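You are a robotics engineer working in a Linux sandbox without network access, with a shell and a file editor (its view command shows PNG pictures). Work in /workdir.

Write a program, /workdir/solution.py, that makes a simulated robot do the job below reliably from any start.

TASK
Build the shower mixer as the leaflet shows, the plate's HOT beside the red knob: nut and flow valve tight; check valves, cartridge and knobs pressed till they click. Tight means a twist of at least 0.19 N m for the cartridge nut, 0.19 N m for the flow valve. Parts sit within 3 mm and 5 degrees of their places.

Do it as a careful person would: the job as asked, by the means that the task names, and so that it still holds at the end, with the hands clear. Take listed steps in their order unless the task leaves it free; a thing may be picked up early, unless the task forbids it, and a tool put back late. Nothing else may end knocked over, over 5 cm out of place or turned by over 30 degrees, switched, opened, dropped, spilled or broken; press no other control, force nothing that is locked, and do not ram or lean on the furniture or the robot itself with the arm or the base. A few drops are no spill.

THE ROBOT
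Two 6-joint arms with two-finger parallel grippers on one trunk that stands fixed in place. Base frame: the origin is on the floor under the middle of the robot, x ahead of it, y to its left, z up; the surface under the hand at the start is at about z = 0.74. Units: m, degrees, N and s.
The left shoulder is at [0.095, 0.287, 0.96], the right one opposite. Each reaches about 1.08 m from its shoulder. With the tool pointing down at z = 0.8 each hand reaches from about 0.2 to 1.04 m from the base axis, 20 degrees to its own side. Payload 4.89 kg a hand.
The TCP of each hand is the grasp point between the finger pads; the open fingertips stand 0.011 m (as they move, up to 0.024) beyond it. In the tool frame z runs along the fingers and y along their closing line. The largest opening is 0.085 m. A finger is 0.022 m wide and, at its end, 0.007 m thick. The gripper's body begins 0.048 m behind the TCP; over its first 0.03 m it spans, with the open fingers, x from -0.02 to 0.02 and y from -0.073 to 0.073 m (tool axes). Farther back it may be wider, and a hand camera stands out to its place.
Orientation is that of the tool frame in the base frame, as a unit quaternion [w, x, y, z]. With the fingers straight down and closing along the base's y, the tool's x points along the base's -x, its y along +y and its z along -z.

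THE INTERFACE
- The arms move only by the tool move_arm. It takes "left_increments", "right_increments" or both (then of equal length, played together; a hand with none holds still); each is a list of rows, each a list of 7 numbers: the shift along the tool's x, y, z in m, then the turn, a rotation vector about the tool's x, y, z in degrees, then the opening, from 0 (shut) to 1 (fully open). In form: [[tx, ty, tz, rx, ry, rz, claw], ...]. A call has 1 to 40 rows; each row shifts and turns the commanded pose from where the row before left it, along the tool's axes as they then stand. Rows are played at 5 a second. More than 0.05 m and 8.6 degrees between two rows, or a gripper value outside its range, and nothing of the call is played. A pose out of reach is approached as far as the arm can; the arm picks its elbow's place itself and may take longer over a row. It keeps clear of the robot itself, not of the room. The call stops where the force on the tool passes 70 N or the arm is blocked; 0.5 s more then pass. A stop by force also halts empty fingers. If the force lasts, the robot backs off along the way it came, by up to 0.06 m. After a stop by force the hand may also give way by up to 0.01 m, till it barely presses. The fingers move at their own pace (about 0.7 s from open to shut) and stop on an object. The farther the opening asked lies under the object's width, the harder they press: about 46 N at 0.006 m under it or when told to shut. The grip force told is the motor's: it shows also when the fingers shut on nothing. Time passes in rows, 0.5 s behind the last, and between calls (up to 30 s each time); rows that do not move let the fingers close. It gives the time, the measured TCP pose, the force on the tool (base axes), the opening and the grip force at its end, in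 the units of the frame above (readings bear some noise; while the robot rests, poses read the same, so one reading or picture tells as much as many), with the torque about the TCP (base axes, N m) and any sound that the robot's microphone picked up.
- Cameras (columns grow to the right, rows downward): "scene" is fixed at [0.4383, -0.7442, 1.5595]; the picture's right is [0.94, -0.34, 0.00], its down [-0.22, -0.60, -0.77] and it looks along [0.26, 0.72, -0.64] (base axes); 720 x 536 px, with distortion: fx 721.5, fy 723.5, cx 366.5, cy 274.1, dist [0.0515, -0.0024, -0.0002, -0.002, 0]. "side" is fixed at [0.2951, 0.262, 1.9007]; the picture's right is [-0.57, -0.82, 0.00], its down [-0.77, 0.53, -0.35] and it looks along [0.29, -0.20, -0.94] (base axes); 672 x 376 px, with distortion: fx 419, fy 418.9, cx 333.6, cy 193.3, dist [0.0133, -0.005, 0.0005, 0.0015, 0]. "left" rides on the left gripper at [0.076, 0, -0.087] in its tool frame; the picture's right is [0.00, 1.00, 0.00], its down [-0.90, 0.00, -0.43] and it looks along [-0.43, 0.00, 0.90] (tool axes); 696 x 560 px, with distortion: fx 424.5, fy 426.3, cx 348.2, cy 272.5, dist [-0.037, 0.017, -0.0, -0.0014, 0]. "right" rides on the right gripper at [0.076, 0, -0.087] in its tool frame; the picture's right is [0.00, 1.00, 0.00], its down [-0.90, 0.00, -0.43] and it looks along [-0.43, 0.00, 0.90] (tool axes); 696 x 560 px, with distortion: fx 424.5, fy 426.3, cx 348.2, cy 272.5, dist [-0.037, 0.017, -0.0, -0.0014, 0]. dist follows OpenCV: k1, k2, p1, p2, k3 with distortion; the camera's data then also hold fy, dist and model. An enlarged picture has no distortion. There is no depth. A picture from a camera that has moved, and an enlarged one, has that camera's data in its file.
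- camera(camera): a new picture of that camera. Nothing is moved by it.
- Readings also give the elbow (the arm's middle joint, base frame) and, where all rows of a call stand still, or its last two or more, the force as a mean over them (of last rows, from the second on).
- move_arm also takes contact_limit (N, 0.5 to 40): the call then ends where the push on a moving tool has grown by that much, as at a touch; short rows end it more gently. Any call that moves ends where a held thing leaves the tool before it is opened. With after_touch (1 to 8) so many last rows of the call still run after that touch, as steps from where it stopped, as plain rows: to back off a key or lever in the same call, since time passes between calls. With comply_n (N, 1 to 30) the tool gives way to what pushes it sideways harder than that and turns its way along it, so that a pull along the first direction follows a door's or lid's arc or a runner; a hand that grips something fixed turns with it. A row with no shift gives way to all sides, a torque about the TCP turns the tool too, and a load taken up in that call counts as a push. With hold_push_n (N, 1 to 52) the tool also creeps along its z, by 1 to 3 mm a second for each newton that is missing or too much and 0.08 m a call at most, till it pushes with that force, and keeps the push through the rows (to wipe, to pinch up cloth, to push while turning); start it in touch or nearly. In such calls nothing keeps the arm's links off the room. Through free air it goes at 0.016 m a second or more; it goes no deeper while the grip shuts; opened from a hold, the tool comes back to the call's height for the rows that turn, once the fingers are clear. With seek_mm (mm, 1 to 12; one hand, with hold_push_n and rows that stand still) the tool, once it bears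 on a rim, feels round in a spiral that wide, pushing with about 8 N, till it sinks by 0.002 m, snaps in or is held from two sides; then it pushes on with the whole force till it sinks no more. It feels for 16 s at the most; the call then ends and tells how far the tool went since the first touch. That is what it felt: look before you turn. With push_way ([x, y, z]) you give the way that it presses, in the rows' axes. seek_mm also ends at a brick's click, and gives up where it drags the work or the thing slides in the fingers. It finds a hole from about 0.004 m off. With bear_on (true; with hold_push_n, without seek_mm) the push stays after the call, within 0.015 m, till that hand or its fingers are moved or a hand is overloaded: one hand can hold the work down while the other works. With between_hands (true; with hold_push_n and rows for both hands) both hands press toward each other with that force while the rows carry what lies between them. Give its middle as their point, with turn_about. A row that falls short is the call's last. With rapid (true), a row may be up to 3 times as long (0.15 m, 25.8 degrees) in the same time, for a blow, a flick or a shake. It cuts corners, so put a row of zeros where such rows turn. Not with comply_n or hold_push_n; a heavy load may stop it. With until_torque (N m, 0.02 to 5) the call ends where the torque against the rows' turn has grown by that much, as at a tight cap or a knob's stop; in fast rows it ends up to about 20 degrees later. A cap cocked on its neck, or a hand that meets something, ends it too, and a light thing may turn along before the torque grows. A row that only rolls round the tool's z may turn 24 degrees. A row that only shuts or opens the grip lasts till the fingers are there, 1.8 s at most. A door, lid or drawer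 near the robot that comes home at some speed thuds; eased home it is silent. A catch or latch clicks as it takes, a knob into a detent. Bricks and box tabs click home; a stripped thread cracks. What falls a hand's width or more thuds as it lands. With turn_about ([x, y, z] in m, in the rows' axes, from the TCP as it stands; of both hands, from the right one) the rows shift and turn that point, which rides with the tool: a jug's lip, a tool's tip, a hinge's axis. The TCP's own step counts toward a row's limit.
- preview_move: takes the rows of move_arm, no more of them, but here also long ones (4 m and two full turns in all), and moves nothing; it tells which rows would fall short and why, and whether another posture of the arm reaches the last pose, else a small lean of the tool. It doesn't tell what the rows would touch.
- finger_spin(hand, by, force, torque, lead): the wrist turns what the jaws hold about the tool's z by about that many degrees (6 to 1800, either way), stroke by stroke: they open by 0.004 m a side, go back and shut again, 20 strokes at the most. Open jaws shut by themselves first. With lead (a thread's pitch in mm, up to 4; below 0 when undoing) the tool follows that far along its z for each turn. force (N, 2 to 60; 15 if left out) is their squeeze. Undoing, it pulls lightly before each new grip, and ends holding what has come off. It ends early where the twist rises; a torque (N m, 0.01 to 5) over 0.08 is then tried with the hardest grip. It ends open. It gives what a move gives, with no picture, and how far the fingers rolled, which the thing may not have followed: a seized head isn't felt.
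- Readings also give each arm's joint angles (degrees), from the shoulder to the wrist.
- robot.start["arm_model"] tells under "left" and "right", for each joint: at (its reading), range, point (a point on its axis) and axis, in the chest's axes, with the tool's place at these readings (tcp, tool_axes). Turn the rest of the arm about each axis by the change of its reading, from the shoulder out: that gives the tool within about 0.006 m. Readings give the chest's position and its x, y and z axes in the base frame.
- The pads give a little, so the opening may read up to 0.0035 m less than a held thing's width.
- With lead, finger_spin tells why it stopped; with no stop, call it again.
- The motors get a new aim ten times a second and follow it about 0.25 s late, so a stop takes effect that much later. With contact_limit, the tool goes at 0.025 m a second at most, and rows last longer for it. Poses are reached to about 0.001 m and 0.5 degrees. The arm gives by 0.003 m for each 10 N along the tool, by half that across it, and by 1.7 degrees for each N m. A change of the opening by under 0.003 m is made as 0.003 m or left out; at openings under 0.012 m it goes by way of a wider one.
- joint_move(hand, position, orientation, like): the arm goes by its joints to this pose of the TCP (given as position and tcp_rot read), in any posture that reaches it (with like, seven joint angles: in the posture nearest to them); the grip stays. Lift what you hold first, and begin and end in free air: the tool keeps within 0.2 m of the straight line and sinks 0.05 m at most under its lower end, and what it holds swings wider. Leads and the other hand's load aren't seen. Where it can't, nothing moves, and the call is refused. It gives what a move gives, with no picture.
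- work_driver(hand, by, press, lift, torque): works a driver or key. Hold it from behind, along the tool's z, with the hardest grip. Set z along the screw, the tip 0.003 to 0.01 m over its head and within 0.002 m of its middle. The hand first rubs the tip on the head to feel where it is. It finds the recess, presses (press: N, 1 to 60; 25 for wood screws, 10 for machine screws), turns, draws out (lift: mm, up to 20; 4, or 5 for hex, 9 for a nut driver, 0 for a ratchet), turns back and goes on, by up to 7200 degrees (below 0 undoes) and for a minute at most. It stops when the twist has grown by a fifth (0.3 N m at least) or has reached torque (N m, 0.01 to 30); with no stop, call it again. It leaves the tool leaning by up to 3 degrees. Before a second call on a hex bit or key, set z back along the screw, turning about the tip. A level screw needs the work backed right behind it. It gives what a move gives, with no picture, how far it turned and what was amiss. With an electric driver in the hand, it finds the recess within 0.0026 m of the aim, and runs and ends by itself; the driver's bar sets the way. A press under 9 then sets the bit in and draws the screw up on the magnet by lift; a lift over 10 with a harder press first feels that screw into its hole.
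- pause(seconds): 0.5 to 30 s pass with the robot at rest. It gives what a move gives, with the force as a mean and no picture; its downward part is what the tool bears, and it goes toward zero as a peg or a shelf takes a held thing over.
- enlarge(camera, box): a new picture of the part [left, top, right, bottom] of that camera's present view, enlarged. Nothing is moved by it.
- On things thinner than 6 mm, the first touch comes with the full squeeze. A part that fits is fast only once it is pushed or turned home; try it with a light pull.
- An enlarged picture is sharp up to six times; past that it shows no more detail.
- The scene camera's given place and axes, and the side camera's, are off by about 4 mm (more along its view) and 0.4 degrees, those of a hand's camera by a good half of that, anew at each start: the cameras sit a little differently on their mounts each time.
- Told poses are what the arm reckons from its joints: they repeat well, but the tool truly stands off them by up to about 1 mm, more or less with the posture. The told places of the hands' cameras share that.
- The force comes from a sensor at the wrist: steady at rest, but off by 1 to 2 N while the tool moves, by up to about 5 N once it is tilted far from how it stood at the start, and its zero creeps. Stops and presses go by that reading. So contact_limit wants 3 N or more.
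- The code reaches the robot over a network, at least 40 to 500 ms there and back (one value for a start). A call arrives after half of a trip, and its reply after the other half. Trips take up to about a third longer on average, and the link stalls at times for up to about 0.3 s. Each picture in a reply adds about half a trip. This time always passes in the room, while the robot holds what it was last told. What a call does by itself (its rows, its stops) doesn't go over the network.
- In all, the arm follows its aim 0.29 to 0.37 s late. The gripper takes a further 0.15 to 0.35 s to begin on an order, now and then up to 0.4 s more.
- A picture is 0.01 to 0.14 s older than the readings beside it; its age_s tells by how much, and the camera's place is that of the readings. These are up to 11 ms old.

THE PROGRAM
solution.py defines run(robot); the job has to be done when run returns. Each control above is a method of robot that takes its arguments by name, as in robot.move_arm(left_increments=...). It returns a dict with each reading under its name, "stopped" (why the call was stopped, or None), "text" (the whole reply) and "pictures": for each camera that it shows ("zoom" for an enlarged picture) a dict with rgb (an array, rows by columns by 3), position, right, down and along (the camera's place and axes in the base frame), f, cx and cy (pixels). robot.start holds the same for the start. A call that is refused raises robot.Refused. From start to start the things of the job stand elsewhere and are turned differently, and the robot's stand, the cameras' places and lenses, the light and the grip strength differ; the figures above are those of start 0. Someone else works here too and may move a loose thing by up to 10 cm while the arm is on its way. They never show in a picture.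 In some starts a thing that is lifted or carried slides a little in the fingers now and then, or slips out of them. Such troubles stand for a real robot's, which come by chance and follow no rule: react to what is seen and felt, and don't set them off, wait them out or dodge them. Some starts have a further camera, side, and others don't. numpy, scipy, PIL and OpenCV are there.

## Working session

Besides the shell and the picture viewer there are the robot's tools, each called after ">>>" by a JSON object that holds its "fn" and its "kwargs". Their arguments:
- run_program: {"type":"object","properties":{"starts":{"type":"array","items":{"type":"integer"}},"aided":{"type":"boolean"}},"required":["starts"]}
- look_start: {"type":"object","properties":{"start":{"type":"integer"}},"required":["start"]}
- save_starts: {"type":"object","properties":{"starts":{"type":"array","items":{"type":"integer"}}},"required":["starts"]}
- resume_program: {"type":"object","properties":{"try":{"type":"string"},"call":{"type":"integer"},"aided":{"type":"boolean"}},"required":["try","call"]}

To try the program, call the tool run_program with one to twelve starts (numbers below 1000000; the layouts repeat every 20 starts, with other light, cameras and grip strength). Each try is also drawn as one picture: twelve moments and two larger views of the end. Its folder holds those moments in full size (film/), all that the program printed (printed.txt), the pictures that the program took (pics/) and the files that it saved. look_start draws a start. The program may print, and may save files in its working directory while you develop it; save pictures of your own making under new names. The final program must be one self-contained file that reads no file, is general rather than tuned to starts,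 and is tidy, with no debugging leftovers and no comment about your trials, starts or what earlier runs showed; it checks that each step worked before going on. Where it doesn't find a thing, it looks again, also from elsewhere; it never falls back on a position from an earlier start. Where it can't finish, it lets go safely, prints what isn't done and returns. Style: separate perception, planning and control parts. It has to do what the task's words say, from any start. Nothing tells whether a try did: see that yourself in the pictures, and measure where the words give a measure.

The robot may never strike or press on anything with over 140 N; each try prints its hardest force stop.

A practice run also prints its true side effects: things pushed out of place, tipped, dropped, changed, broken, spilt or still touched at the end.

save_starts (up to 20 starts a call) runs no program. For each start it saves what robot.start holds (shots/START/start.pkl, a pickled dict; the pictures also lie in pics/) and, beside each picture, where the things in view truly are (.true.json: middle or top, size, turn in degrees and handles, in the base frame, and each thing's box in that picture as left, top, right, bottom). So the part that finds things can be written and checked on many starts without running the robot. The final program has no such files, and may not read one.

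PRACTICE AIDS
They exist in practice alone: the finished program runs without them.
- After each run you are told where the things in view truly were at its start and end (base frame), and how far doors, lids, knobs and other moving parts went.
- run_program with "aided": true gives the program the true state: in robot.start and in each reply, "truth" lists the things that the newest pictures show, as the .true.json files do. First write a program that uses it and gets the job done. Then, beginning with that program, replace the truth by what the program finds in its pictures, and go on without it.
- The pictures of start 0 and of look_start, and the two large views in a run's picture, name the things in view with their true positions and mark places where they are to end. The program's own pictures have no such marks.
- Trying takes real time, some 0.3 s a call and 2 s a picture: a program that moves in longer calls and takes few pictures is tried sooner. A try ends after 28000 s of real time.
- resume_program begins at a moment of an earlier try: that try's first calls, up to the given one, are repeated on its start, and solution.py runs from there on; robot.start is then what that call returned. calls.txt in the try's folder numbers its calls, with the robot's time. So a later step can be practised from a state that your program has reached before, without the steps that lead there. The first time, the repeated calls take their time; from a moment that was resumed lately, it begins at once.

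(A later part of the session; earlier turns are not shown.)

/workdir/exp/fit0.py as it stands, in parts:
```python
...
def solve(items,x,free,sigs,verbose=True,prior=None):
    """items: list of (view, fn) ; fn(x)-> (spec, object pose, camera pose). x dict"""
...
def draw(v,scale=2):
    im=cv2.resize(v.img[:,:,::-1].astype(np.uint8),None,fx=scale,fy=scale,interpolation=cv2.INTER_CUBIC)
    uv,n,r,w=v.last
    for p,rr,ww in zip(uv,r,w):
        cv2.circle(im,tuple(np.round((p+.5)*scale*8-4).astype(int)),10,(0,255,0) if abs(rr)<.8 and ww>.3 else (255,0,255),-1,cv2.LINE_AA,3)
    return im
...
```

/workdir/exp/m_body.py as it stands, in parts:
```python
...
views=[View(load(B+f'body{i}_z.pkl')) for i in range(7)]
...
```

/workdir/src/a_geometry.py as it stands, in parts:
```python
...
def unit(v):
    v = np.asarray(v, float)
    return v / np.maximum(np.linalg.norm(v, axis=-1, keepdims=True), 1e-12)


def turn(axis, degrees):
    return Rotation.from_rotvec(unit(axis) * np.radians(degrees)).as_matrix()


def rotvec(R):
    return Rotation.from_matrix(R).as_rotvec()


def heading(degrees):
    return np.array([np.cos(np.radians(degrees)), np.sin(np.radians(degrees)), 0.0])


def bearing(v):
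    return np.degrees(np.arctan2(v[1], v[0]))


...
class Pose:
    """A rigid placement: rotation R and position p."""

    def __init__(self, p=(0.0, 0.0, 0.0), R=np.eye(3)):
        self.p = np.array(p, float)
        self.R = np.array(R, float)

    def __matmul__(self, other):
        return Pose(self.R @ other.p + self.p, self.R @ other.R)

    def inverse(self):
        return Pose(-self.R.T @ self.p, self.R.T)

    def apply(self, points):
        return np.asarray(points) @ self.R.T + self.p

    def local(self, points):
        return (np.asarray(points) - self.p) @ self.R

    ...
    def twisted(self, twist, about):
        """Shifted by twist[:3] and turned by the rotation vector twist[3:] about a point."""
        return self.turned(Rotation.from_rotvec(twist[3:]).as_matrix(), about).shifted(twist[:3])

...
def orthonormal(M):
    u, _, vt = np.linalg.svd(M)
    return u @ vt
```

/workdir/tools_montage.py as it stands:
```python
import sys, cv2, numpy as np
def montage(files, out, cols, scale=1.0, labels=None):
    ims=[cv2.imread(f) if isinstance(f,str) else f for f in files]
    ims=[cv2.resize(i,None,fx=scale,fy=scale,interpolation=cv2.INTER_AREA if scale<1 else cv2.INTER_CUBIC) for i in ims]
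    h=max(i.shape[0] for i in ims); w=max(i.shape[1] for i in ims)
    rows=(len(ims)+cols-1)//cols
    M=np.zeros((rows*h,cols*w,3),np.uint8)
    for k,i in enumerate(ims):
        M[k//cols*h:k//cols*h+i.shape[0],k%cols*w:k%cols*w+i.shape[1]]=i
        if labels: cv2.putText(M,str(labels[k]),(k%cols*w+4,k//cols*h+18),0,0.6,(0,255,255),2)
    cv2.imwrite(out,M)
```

View /workdir/tmp/m1.png

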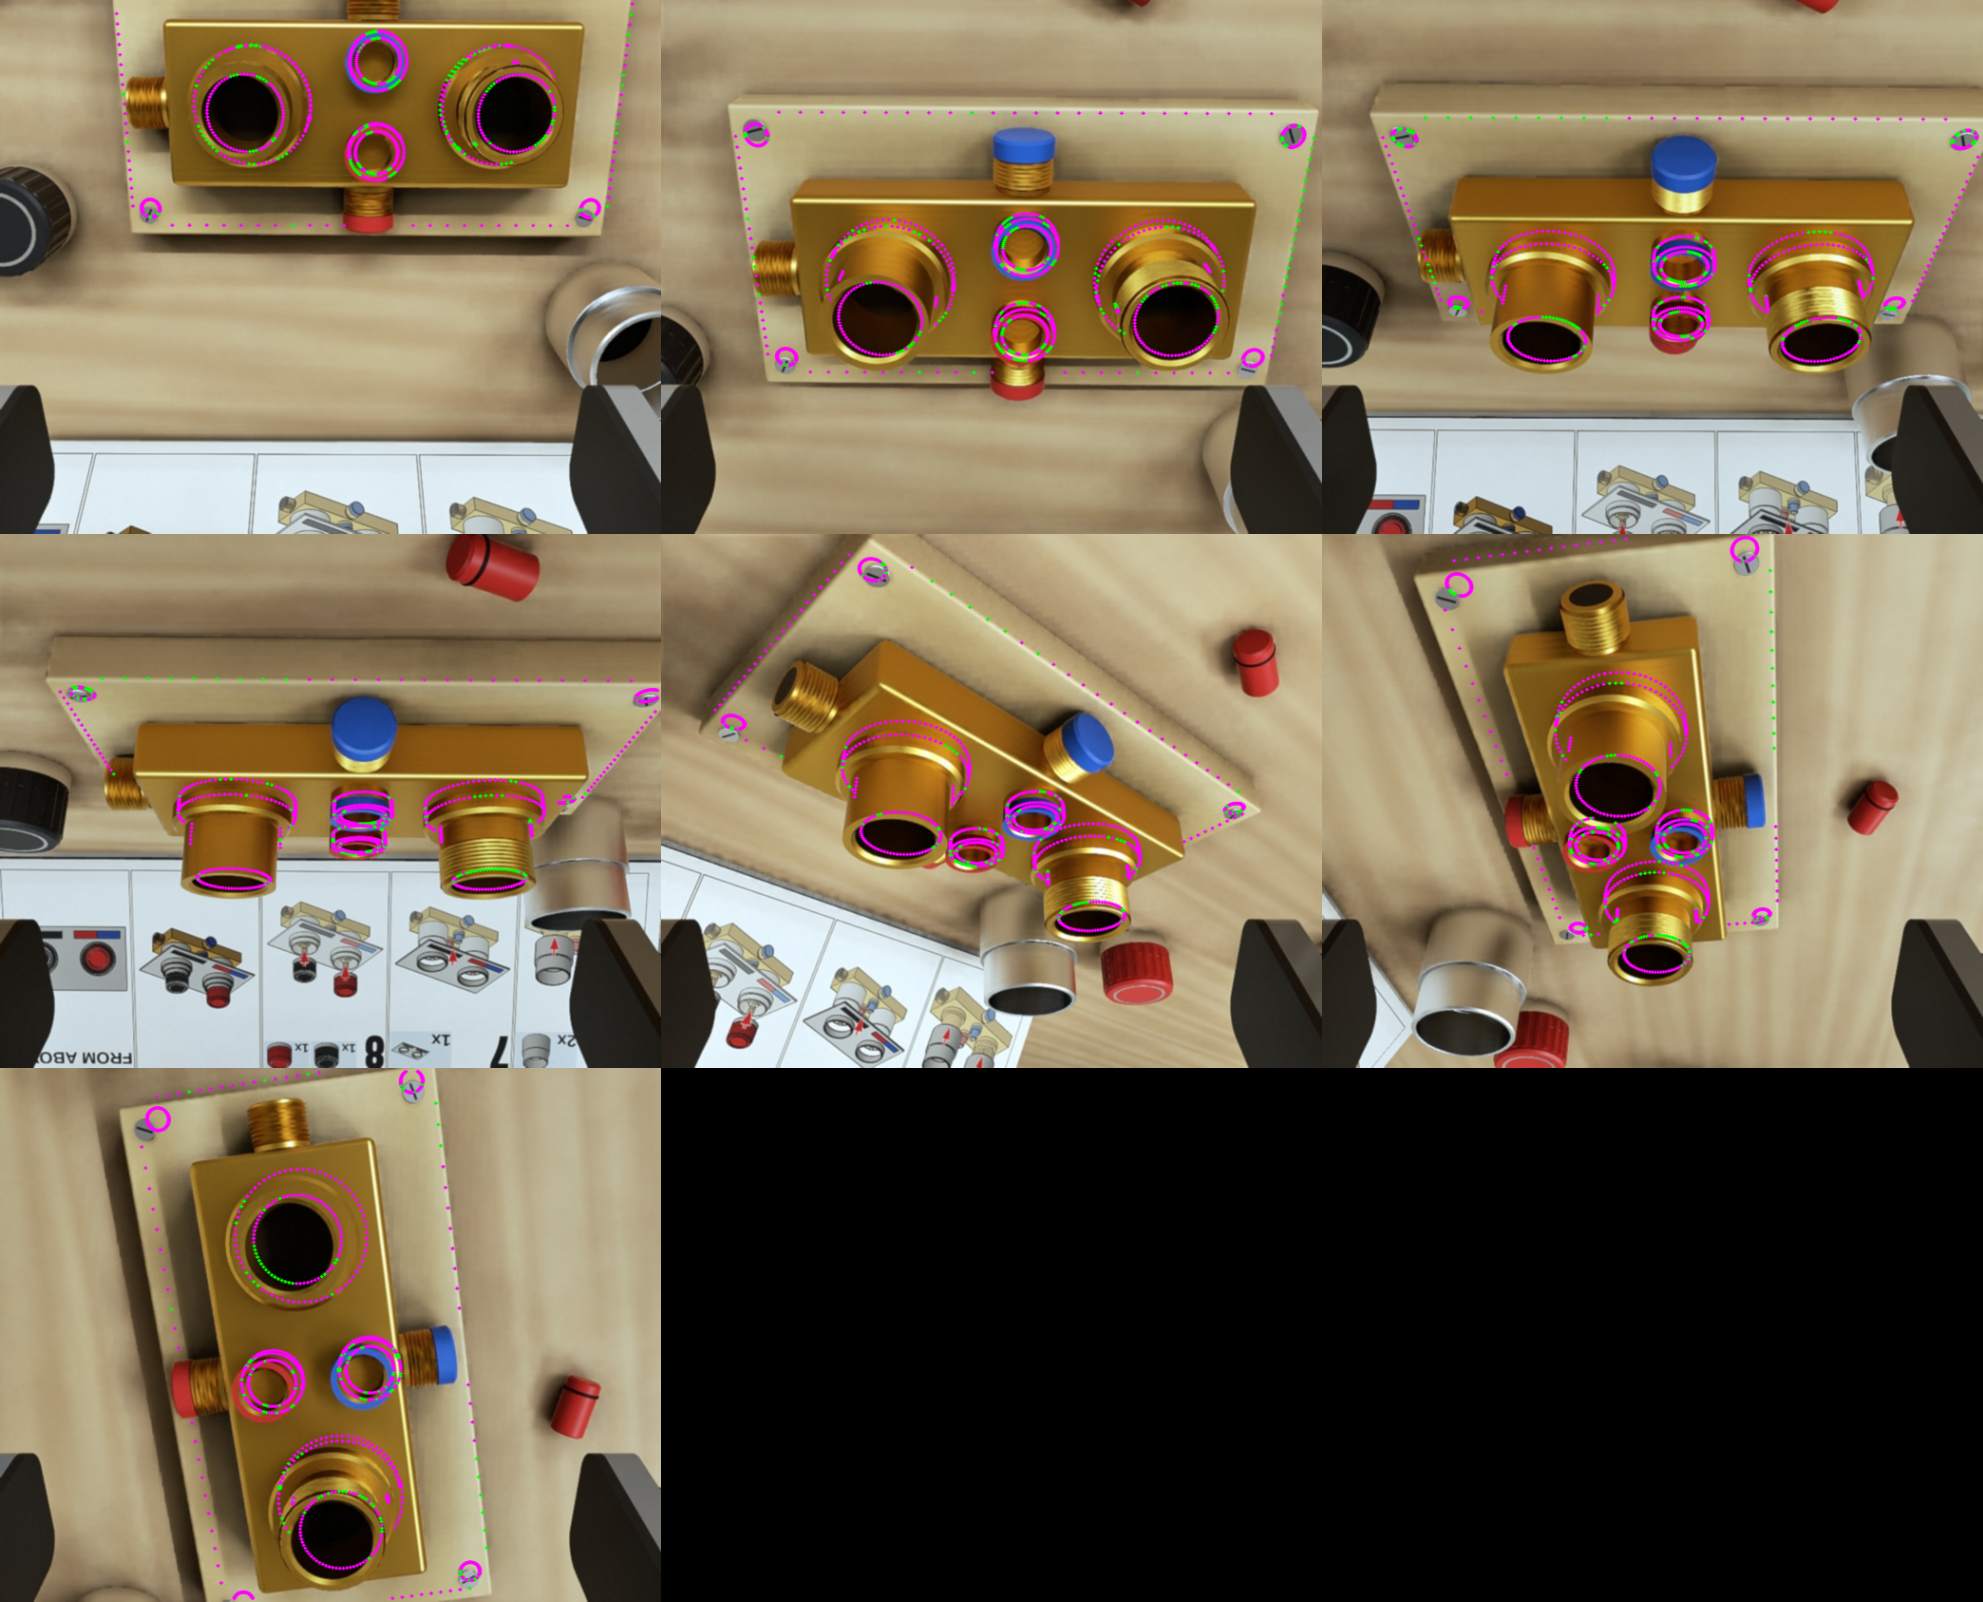

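```bash
cd /workdir/exp; cat > m_body2.py <<'E'
from m_body import *
import time
full=spec
import m_body
def only(names):
    def sp(x):
        S=full(x)
        for k in ('circles','walls','lines'): S[k]=[e for e in S[k] if e[0] in names]
        return S
    m_body.spec=sp
cam=['c'+k for k in 'xyzabc']
only(['boreC','boreF','screw'])
x.update(scx=49,scy=97)
x=solve(items,x,['X','Y','Z','yaw','cx','cy','cz','scx','scy','sch'],[8,8,6,4,3,2])
x=solve(items,x,['X','Y','Z','yaw','scx','scy','sch','scr','by','rbC','rbF','htF']+cam,[3,2,1.5,1])
only(['boreC','boreF','screw','ring_w','ring_o','ring_i','ring_lo'])
x=solve(items,x,['hs','hs2','sx'],[4,3,2])
for i in range(1,7):
    for k in 'xyz': x[f'v{i}{k}']=0.
vv=[f'v{i}{k}' for i in range(1,7) for k in 'xyz']
x=solve(items,x,['X','Y','Z','yaw','scx','scy','sch','scr','by','rbC','rbF','htF','hs','hs2','sx','ro','ri']+cam,[2,1.5,1,1])
m_body.spec=full
x.update(bx=57,bl=105,h0=x['sch']-1,hb=x['hs']-10,hf=x['hs']-4.5)
x=solve(items,x,['bx','bl','h0','hb','hf','rf','rn'],[4,3,2,1.5])
x=solve(items,x,['scx','scy','sch','scr','rbC','rbF','htF','hs','hs2','sx','ro','ri','bx','bl','h0','hb','hf','rf','rn']+vv+['X','Y','Z','yaw','ca','cb','cc'],[1.5,1,1])
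pickle.dump(x,open('xbody.pkl','wb'))
montage([draw(v,1) for v in views[1:]],'/workdir/tmp/m1.png',3,0.95)
E
time python3 m_body2.py
```

```text
X=695.67(0.01) Y=119.68(0.01) Z=739.49(0.02) yaw=7.58(0.00) cx=0.10(0.01) cy=-2.19(0.02) cz=2.44(0.05) scx=49.22(0.01) scy=95.06(0.02) sch=18.88(0.02)
   boreF n504 in0.44 m0.08 | boreC n504 in0.53 m-0.01 | screw n1639 in0.54 m-0.05
X=695.58(0.02) Y=119.60(0.02) Z=739.48(0.03) yaw=7.45(0.02) scx=49.15(0.02) scy=95.24(0.03) sch=18.69(0.02) scr=4.05(0.01) by=48.18(0.02) rbC=13.43(0.01) rbF=13.43(0.01) htF=68.87(0.02) cx=0.60(0.06) cy=-1.51(0.06) cz=2.16(0.09) ca=0.73(0.05) cb=-0.48(0.05) cc=0.44(0.05)
   boreF n504 in0.55 m0.03 | boreC n504 in0.62 m0.00 | screw n1638 in0.56 m0.02
hs=50.45(0.01) hs2=45.12(0.01) sx=17.06(0.01)
   ring_o n1008 in0.54 m-0.37 | ring_i n1008 in0.36 m-0.65 | ring_lo n523 in0.51 m-0.15 | boreF n504 in0.54 m-0.03 | boreC n504 in0.62 m-0.03 | screw n1638 in0.55 m0.05 | ring_w n336 in0.51 m-0.21
X=695.61(0.01) Y=119.58(0.01) Z=739.51(0.03) yaw=7.35(0.01) scx=49.14(0.01) scy=95.25(0.02) sch=18.55(0.02) scr=4.04(0.01) by=48.14(0.01) rbC=13.41(0.01) rbF=13.44(0.01) htF=68.75(0.02) hs=50.41(0.02) hs2=45.25(0.02) sx=17.04(0.01) ro=10.79(0.01) ri=8.55(0.01) cx=0.98(0.05) cy=-1.42(0.05) cz=2.24(0.06) ca=0.82(0.04) cb=-0.81(0.04) cc=0.90(0.03)
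   ring_o n1008 in0.65 m-0.01 | ring_i n1008 in0.67 m0.02 | ring_lo n504 in0.55 m0.01 | boreF n504 in0.53 m0.02 | boreC n504 in0.62 m-0.01 | screw n1639 in0.55 m0.02 | ring_w n336 in0.60 m0.01
bx=57.22(0.02) bl=103.68(0.01) h0=18.38(0.02) hb=40.44(0.02) hf=46.64(0.01) rf=22.66(0.01) rn=17.42(0.02)
   ring_o n1008 in0.66 m-0.00 | ring_i n1008 in0.67 m0.02 | ring_lo n500 in0.55 m0.01 | boreF n504 in0.54 m0.04 | foot n737 in0.55 m-0.01 | foot0 n445 in0.54 m0.06 | boreC n504 in0.62 m-0.02 | screw n1623 in0.55 m0.02 | ring_w n335 in0.60 m0.00 | neck n222 in0.42 m-0.11 | footw n312 in0.58 m0.03 | boardy n251 in0.65 m0.19 | boardx n229 in0.42 m-0.36
scx=49.12(0.01) scy=95.26(0.01) sch=18.67(0.02) scr=4.04(0.01) rbC=13.42(0.01) rbF=13.42(0.01) htF=69.03(0.02) hs=50.51(0.02) hs2=45.33(0.02) sx=17.03(0.01) ro=10.77(0.01) ri=8.54(0.01) bx=57.25(0.02) bl=103.67(0.02) h0=18.36(0.03) hb=40.53(0.03) hf=46.75(0.02) rf=22.66(0.01) rn=17.49(0.02) v1x=-0.37(0.01) v1y=-0.02(0.02) v1z=0.12(0.04) v2x=-0.42(0.01) v2y=0.02(0.03) v2z=-0.31(0.05) v3x=-0.34(0.02) v3y=0.08(0.04) v3z=-0.88(0.07) v4x=-0.09(0.04) v4y=0.10(0.04) v4z=-0.14(0.09) v5x=-0.41(0.06) v5y=0.08(0.06) v5z=-0.03(0.10) v6x=-0.36(0.06) v6y=0.25(0.06) v6z=0.40(0.09) X=695.31(0.05) Y=119.75(0.04) Z=739.38(0.04) yaw=7.71(0.01) ca=0.97(0.04) cb=-0.34(0.04) cc=-0.40(0.04)
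   ring_o n1008 in0.67 m-0.01 | ring_i n1008 in0.68 m0.03 | ring_lo n497 in0.57 m0.00 | boreF n504 in0.55 m-0.01 | foot n737 in0.57 m-0.02 | foot0 n446 in0.58 m0.03 | boreC n504 in0.63 m-0.01 | screw n1626 in0.59 m0.02 | ring_w n335 in0.64 m0.01 | footw n312 in0.60 m0.00 | neck n208 in0.39 m-0.06 | boardy n251 in0.66 m0.00 | boardx n226 in0.36 m-0.32
real	0m4.805s
user	0m5.655s
sys	0m0.067s
```

View /workdir/tmp/m1.png

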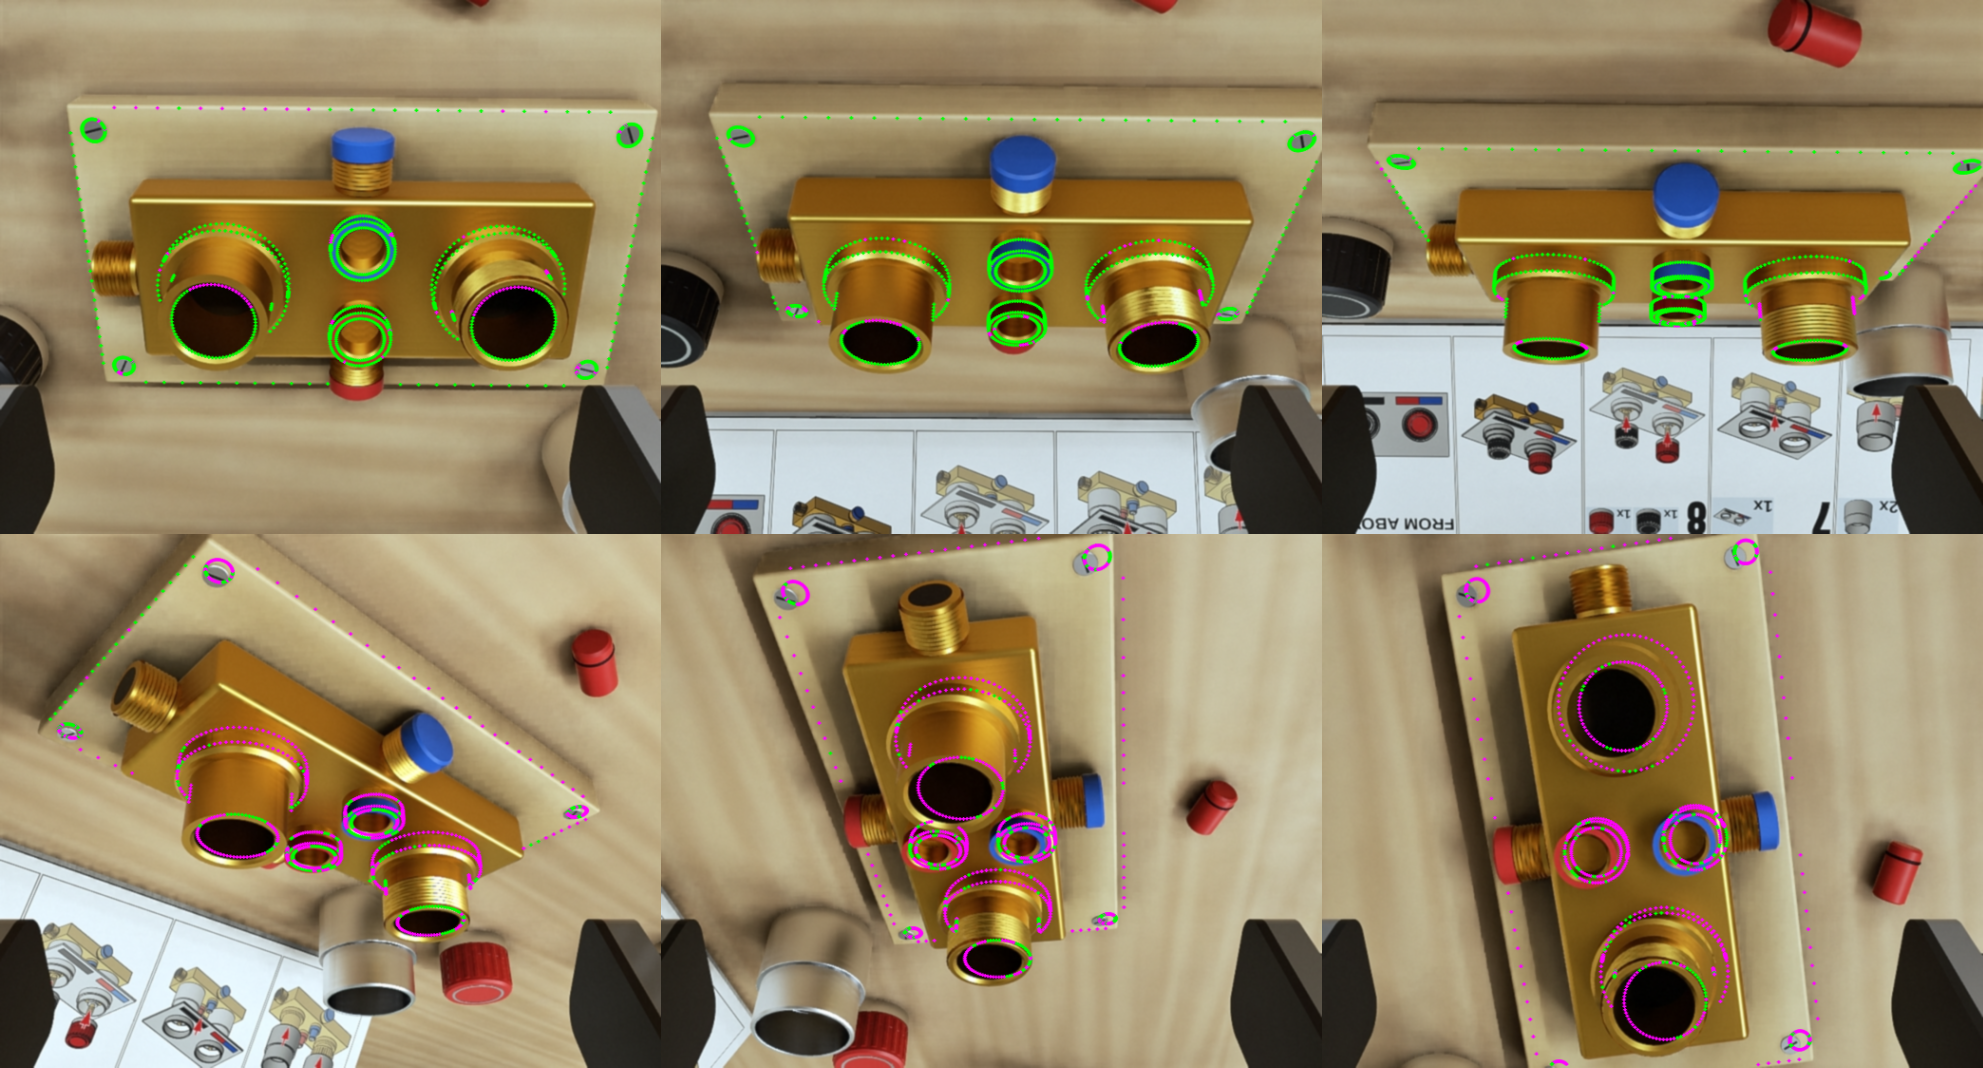

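```bash
cd /workdir; cat > src/c_vision.py <<'E'
# ======================================================================================
# Perception: pictures and the fitting of shapes to their edges
# ======================================================================================


class View:
    """One picture with its camera, corrected by the camera's calibrated mounting error."""

    def __init__(self, picture, correction=Pose(), occluders=()):
        self.rgb = np.asarray(picture["rgb"])
        axes = np.array([picture["right"], picture["down"], picture["along"]], float).T
        self.told = Pose(picture["position"], orthonormal(axes))
        self.pose = self.told @ correction
        self.focal = np.array([picture["f"], picture.get("fy", picture["f"])], float)
        self.centre = np.array([picture["cx"], picture["cy"]], float)
        self.dist = np.array(picture.get("dist", np.zeros(5)), float)
        self.size = np.array(self.rgb.shape[1::-1])
        self.occluders = list(occluders)
        self.smooth = cv2.GaussianBlur(self.rgb.astype(np.float32), (0, 0), 0.8)

    def project(self, points, pose=None):
        q = (pose or self.pose).local(points)
        x, y = np.moveaxis(q[..., :2] / np.maximum(q[..., 2:], 1e-3), -1, 0)
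        k1, k2, p1, p2, k3 = self.dist
        r2 = np.minimum(x * x + y * y, 2.0)
        k = 1 + r2 * (k1 + r2 * (k2 + r2 * k3))
        bent = [x * k + 2 * p1 * x * y + p2 * (r2 + 2 * x * x),
                y * k + p1 * (r2 + 2 * y * y) + 2 * p2 * x * y]
        return np.stack(bent, -1) * self.focal + self.centre

    def rays(self, pixels):
        plain = (np.asarray(pixels, float).reshape(-1, 1, 2) - self.centre) / self.focal
        xy = cv2.undistortPoints(plain, np.eye(3), self.dist)[:, 0]
        return np.c_[xy, np.ones(len(xy))] @ self.pose.R.T

    def on_level(self, pixels, z):
        """Where the rays through the pixels meet the level plane at height z."""
        rays = self.rays(pixels)
        return self.pose.p + rays * (z - self.pose.p[2]) / np.minimum(rays[:, 2:], -1e-3)

    def pixels_per_metre(self, point):
        return self.focal[0] / max(self.pose.local(point)[2], 0.02)

    def sees(self, points, margin=3):
        uv = self.project(points)
        seen = ((uv >= margin) & (uv < self.size - margin)).all(-1)
        for pose, half in self.occluders:
            seen &= ~box_hides(pose.local(points), pose.local(self.pose.p), -half, half)
        return seen


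def box_hides(points, eye, low, high):
    """Whether the sight lines from the points to the eye pass through an axis-aligned box."""
    way = eye - points
    way = np.where(np.abs(way) < 1e-9, 1e-9, way)
    a, b = (low - points) / way, (high - points) / way
    enter, leave = np.minimum(a, b).max(-1), np.maximum(a, b).min(-1)
    return (enter < leave) & (leave > 0) & (enter < 1)


class EdgeSamples:
    """Points on the edges of a posed shape that a view should show, and how they move with the pose."""

    def __init__(self, view, shape, pose, freedoms, others=()):
        points, tangents = shape.edges(pose.local(view.pose.p))
        points, tangents = pose.apply(points), tangents @ pose.R.T
        seen = view.sees(points)
        for other, other_pose in others:
            seen &= ~other.hides(other_pose.local(points), other_pose.local(view.pose.p))
        points, tangents = points[seen], tangents[seen]
        self.count = len(points)
        self.uv = view.project(points)
        self.along = unit(view.project(points + 1e-4 * tangents) - self.uv)
        self.across = np.c_[self.along[:, 1], -self.along[:, 0]]
        arms = points - pose.apply(shape.middle)
        moved = [view.project(points + 0.01 * (f[:3] + np.cross(f[3:], arms))) for f in freedoms]
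        self.flow = (np.stack(moved, -1) - self.uv[..., None]) / 0.01
        self.jacobian = np.einsum("nd,ndk->nk", self.across, self.flow)


def edge_maps(view, scale, low, high, directions=12):
    """For a shrunk crop of the picture, how clearly each pixel is an edge across each direction."""
    crop = view.rgb[low[1]:high[1], low[0]:high[0]].astype(np.float32)
    size = np.maximum(np.round((high - low) * scale).astype(int), 4)
    small = cv2.GaussianBlur(cv2.resize(crop, tuple(size), interpolation=cv2.INTER_AREA), (0, 0), 0.6)
    gx = cv2.Scharr(small, cv2.CV_32F, 1, 0, scale=1 / 32)
    gy = cv2.Scharr(small, cv2.CV_32F, 0, 1, scale=1 / 32)
    xx, xy, yy = ((a * b).sum(-1)[..., None] for a, b in ((gx, gx), (gx, gy), (gy, gy)))
    angles = np.arange(directions, dtype=np.float32) * np.float32(np.pi / directions)
    c, s = np.cos(angles), np.sin(angles)
    slope = np.sqrt(np.maximum(xx * c * c + 2 * xy * c * s + yy * s * s, 0))
    clear = np.maximum(slope - np.roll(slope, directions // 2, -1), 0) / (slope + 12)
    return cv2.GaussianBlur(clear, (0, 0), 0.6), size / (high - low)


def search_edges(view, samples, spread, offset, random):
    """Cross-entropy search for the pose step that lays most samples on edges, within about spread px."""
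    pick = random.permutation(samples.count)[:350]
    uv, flow, across = samples.uv[pick], samples.flow[pick], samples.across[pick]
    low = np.clip(uv.min(0) - 3 * spread, 0, view.size - 8).astype(int)
    high = np.clip(uv.max(0) + 3 * spread, low + 8, view.size).astype(int)
    maps, scale = edge_maps(view, min(1.0, 2.5 / spread), low, high)
    bins = np.round(np.arctan2(across[:, 1], across[:, 0]) / np.pi * maps.shape[2]).astype(int) % maps.shape[2]
    free = flow.shape[2]
    cov = np.linalg.inv(samples.jacobian.T @ samples.jacobian / samples.count / spread ** 2 + np.eye(free))
    mean = np.zeros(free)
    for tries in (250 * free, 300, 300, 300):
        steps = random.multivariate_normal(mean, cov, tries)
        steps[0] = mean
        at = ((uv + np.tensordot(steps, flow, (1, 2)) - low + 0.5) * scale).astype(int)
        columns, rows = np.clip(at[..., 0], 0, maps.shape[1] - 1), np.clip(at[..., 1], 0, maps.shape[0] - 1)
        score = maps[rows, columns, bins].mean(1) - 0.003 * ((offset + steps) ** 2).sum(1)
        best = steps[np.argsort(-score)[:16]]
        mean = best[0]
        cov = 0.8 * (best - mean).T @ (best - mean) / len(best) + 0.08 * cov
    return mean


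def nearest_edges(view, samples, spread):
    """Distance (px) from each sample to the clearest edge near it, and that edge's clearness."""
    reach = np.ceil(2.5 * spread) + 2
    s = np.arange(-reach, reach + 0.1, 0.5)
    colours = 0
    for aside in (-1.5, 0.0, 1.5):
        at = samples.uv[:, None] + samples.across[:, None] * s[:, None] + aside * samples.along[:, None]
        colours += cv2.remap(view.smooth, at.astype(np.float32), None, cv2.INTER_CUBIC,
                             borderMode=cv2.BORDER_REPLICATE) / 3
    slope = np.linalg.norm(colours[:, 2:] - colours[:, :-2], axis=-1)
    before, at, after, s = slope[:, :-2], slope[:, 1:-1], slope[:, 2:], s[2:-2]
    clear = np.where((at >= before) & (at > after), at ** 2 / (at ** 2 + 50), 0)
    row, k = np.arange(len(at)), (clear * np.exp(-0.5 * (s / spread) ** 2)).argmax(1)
    bend = np.minimum(before[row, k] - 2 * at[row, k] + after[row, k], -1e-6)
    return s[k] + np.clip(0.25 * (before[row, k] - after[row, k]) / bend, -0.5, 0.5), clear[row, k]


def fit_shape(view, shape, pose, freedoms, others=()):
    """Move a shape along its freedoms (twists of the size of their uncertainty) onto the picture's edges.

    Returns the pose and the share of the shape's edges that the picture confirms.
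    """
    freedoms = np.array(freedoms, float)
    random = np.random.default_rng(0)
    offset = np.zeros(len(freedoms))
    samples = EdgeSamples(view, shape, pose, freedoms, others)
    if samples.count < 25:
        return pose, 0.0
    fine = max(1.0, 0.12 * MM * view.pixels_per_metre(pose.apply(shape.middle)))
    spread = np.sqrt((samples.jacobian ** 2).sum(1).mean())
    coarse = spread / 2.0 ** np.arange(8)
    stages = [(True, s) for s in coarse[coarse > 1.3 * fine]] + [(False, k * fine) for k in (2, 1.4, 1, 1)]
    for searching, spread in stages:
        if searching:
            step = search_edges(view, samples, spread, offset, random)
        else:
            gaps, clear = nearest_edges(view, samples, spread)
            step = np.zeros(len(freedoms))
            for _ in range(5):
                weight = clear / (1 + ((gaps - samples.jacobian @ step) / (0.8 * spread)) ** 2) ** 2
                weighted = samples.jacobian.T * weight
                prior = 2 * fine ** 2
                step = np.linalg.solve(weighted @ samples.jacobian + prior * np.eye(len(step)),
                                       weighted @ gaps - prior * offset)
        offset += step
        pose = pose.twisted(step @ freedoms, pose.apply(shape.middle))
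        samples = EdgeSamples(view, shape, pose, freedoms, others)
        if samples.count < 25:
            return pose, 0.0
    gaps, clear = nearest_edges(view, samples, fine)
    return pose, float(np.mean(clear * np.exp(-0.5 * (gaps / fine) ** 2)))


def shifts(size, *directions):
    return [np.r_[size * unit(d), 0, 0, 0] for d in directions]


def turns(degrees, *axes):
    return [np.r_[0, 0, 0, np.radians(degrees) * unit(a)] for a in axes]

E
cat > src/b_shapes.py <<'E'
# ======================================================================================
# Shapes of the things (sizes in mm; z along a part's axis, from its foot)
# ======================================================================================


class Shape:
    """Turned sections and boxes, with the circles, cylinder walls and lines that show as edges."""

    SPACING = 1.1
    SIGHT_STEPS = np.r_[np.arange(0.6, 8, 0.6), np.arange(8, 90, 2.0)]

    def __init__(self, middle, sections=(), boxes=(), circles=(), walls=(), lines=()):
        self.middle = np.array([0, 0, middle]) * MM
        self.boxes = np.array(boxes, float).reshape(-1, 2, 3)
        self.walls = walls
        self.sections = []
        for x, y, outline in sections:
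            table = np.zeros((1200, 400), np.uint8)
            cv2.fillPoly(table, [np.round(np.array(outline) * 10 + [0, 10]).astype(np.int32)], 1)
            self.sections.append((x, y, cv2.erode(table, np.ones((5, 5), np.uint8)) > 0))
        points, tangents = [], []
        for x, y, radius, height in circles:
            a = np.linspace(0, 2 * np.pi, int(2 * np.pi * radius / self.SPACING), endpoint=False)
            points.append(np.c_[x + radius * np.cos(a), y + radius * np.sin(a), 0 * a + height])
            tangents.append(np.c_[-np.sin(a), np.cos(a), 0 * a])
        for start, end in np.array(lines, float).reshape(-1, 2, 3):
            points.append(self._between(start, end))
            tangents.append(np.tile(unit(end - start), (len(points[-1]), 1)))
        self.points, self.tangents = np.vstack(points), np.vstack(tangents)

    def _between(self, start, end):
        count = int(np.clip(np.linalg.norm(end - start) / (0.7 * self.SPACING), 2, 40))
        return start + ((np.arange(count) + 0.5) / count)[:, None] * (end - start)

    def edges(self, eye):
        """Points and tangents of the edges seen from the eye, in the shape's frame (m)."""
        points, tangents = [self.points], [self.tangents]
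        for x, y, radius, low, high in self.walls:
            way = eye[:2] / MM - [x, y]
            if np.linalg.norm(way) > 1.5 * radius:
                aside = np.degrees(np.arccos(radius / np.linalg.norm(way)))
                for side in (aside, -aside):
                    foot = np.array([x, y, 0]) + radius * heading(bearing(way) + side)
                    points.append(self._between(foot + low * EZ, foot + high * EZ))
                    tangents.append(np.tile(EZ, (len(points[-1]), 1)))
        points, tangents = np.vstack(points) * MM, np.vstack(tangents)
        seen = ~self.hides(points, eye)
        return points[seen], tangents[seen]

    def hides(self, points, eye):
        """Whether the shape stands between the points and the eye, all in its own frame (m)."""
        sight = points[:, None] / MM + unit(eye - points)[:, None] * self.SIGHT_STEPS[:, None]
        hidden = np.zeros(len(points), bool)
        for x, y, table in self.sections:
            radius = np.minimum(np.hypot(sight[..., 0] - x, sight[..., 1] - y) * 10 + 0.5, table.shape[1] - 1)
            height = np.clip(sight[..., 2] * 10 + 10.5, 0, table.shape[0] - 1)
            hidden |= table[height.astype(int), radius.astype(int)].any(1)
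        for low, high in self.boxes:
            hidden |= box_hides(points / MM, eye / MM, low + 0.25, high - 0.25)
        return hidden


SOCKET_X, SOCKET_TOP = 17.0, 50.0
BORE_Y, BORE_TOP = 48.0, 70.0


def body_shape():
    """The mixer's body on its board: x from the blue socket to the red, y toward the cartridge's bore."""
    sections, circles, walls = [], [], []
    for side in (-1, 1):
        x, y = side * SOCKET_X, side * BORE_Y
        sections += [(x, 0, [(7.3, 40), (7.3, 48.8), (8.5, 50), (10.75, 50), (10.75, 40)]),
                     (0, y, [(13.4, 40), (13.4, 68.5), (14.7, 70), (17.4, 70), (17.4, 47.5), (21.2, 47.5),
                             (22.6, 46.2), (22.6, 40)])]
        circles += [(x, 0, 10.75, 50), (x, 0, 8.5, 50), (x, 0, 10.75, 44.9), (0, y, 13.4, 68.5),
                    (0, y, 22.6, 46.2), (0, y, 22.6, 40), (side * 49, 95, 4, 18.3), (side * 49, -95, 4, 18.3)]
        walls += [(x, 0, 10.75, 45, 50), (0, y, 22.6, 40, 46)]
    boxes = [((-30, -78, 18), (30, 78, 40)), ((-55, -10, 18), (55, 10, 40)), ((-10, -95, 18), (10, 0, 40))]
    return Shape(45, sections, boxes, circles, walls)


BODY = body_shape()

E
cat > exp/lib.py <<'E'
import sys,glob,pickle,time; sys.path.insert(0,'/workdir')
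from tools_montage import montage
for _f in sorted(glob.glob('/workdir/src/*.py')): exec(compile(open(_f).read(),_f,'exec'))
def load(f): return pickle.load(open(f,'rb'))
def overlay(view,items,scale=1,crop=None):
    im=cv2.resize(view.rgb[:,:,::-1],None,fx=scale,fy=scale,interpolation=cv2.INTER_CUBIC)
    for shape,pose in items:
        s=EdgeSamples(view,shape,pose,shifts(1e-3,EX))
        if s.count==0: continue
        fine=max(1.0, 0.12 * MM * view.pixels_per_metre(pose.apply(shape.middle)))
        g,c=nearest_edges(view,s,fine)
        for p,rr,ww in zip(s.uv,g,c):
            cv2.circle(im,tuple(np.round((p+.5)*scale*8-4).astype(int)),9,(0,255,0) if abs(rr)<fine and ww>.3 else (255,0,255),-1,cv2.LINE_AA,3)
    return im
np.set_printoptions(precision=2,suppress=True,linewidth=200)
E
cat > exp/t1.py <<'E'
from lib import *
from scipy.optimize import least_squares
B='/workdir/runs/003_start0/'
views=[View(load(B+f'body{i}_z.pkl')) for i in range(7)]
fits=[];ims=[]
for v in views:
    t=time.time()
    p,q=fit_shape(v,BODY,Pose([.697,.121,.74],turn(EZ,9)),shifts(.004,EX,EY,EZ)+turns(2,EZ)+turns(.5,EX,EY))
    print(p.p*1e3,np.degrees(rotvec(p.R)),q,time.time()-t); fits.append(p); ims.append(overlay(v,[(BODY,p)]))
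K=np.array([[0,48,70],[0,-48,70],[17,0,50],[-17,0,50],[49,95,18],[-49,95,18],[49,-95,18],[-49,-95,18]])*MM
def res(x):
    fix=Pose().twisted(x[:6],np.zeros(3)); b=Pose(x[6:9],turn(EZ,x[9]))
    return np.concatenate([(v.project(b.apply(K),v.told@fix)-v.project(p.apply(K))).ravel()/v.pixels_per_metre(b.p)/MM for v,p in zip(views,fits)]+[x[:3]/.01,x[3:6]/.02])
r=least_squares(res,np.r_[np.zeros(6),.697,.121,.74,8],x_scale='jac');x=r.x
print(x[:3]*1e3,np.degrees(x[3:6]),x[6:9]*1e3,x[9]); print(r.fun[:-6].reshape(7,8,2).mean(1),r.fun.std())
fix=Pose().twisted(x[:6],np.zeros(3))
for v,p in zip(views,fits):
    q=v.told@fix@v.told.inverse()@p; print(q.apply(BODY.middle)*1e3,np.degrees(rotvec(q.R)))
montage(ims[1:],'/workdir/tmp/m1.png',3,0.95)
E
cd exp; python3 t1.py
```

```text
[697.29 119.6  743.35] [ 0.11 -0.19  7.67] 0.8326936633225699 0.19988155364990234
[696.48 119.76 743.71] [ 0.17 -0.22  7.68] 0.840283076029692 0.20389342308044434
[695.07 119.62 743.52] [ 0.14 -0.21  7.69] 0.8465752494226306 0.20087075233459473
[694.42 119.45 742.99] [ 0.12 -0.13  7.73] 0.8553614825793179 0.18641400337219238
[697.46 119.58 743.45] [ 0.18 -0.12  7.67] 0.8691002741662858 0.2363278865814209
[698.9  121.88 743.54] [ 0.22 -0.01  7.68] 0.8533880272802253 0.20746517181396484
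[699.19 123.51 743.6 ] [0.21 0.04 7.64] 0.8133897755569159 0.20802783966064453
[ 3.69 -0.17  2.78] [ 0.25 -0.14  0.07] [696.09 122.62 740.57] 7.529845136587645
[[ 0.19 -0.14]
 [-0.08  0.12]
 [-0.15  0.1 ]
 [-0.04 -0.03]
 [ 0.09 -0.07]
 [-0.17 -0.02]
 [ 0.15  0.05]] 0.1359138911786936
[696.24 122.48 785.5 ] [-0.02  0.05  7.56]
[695.95 122.64 785.61] [0.05 0.01 7.55]
[695.8  122.67 785.69] [0.09 0.03 7.54]
[695.98 122.6  785.64] [0.12 0.11 7.57]
[696.11 122.52 785.69] [-0.02  0.03  7.51]
[695.94 122.68 785.53] [-0.03 -0.05  7.52]
[696.2  122.59 785.58] [-0.05 -0.07  7.54]
```

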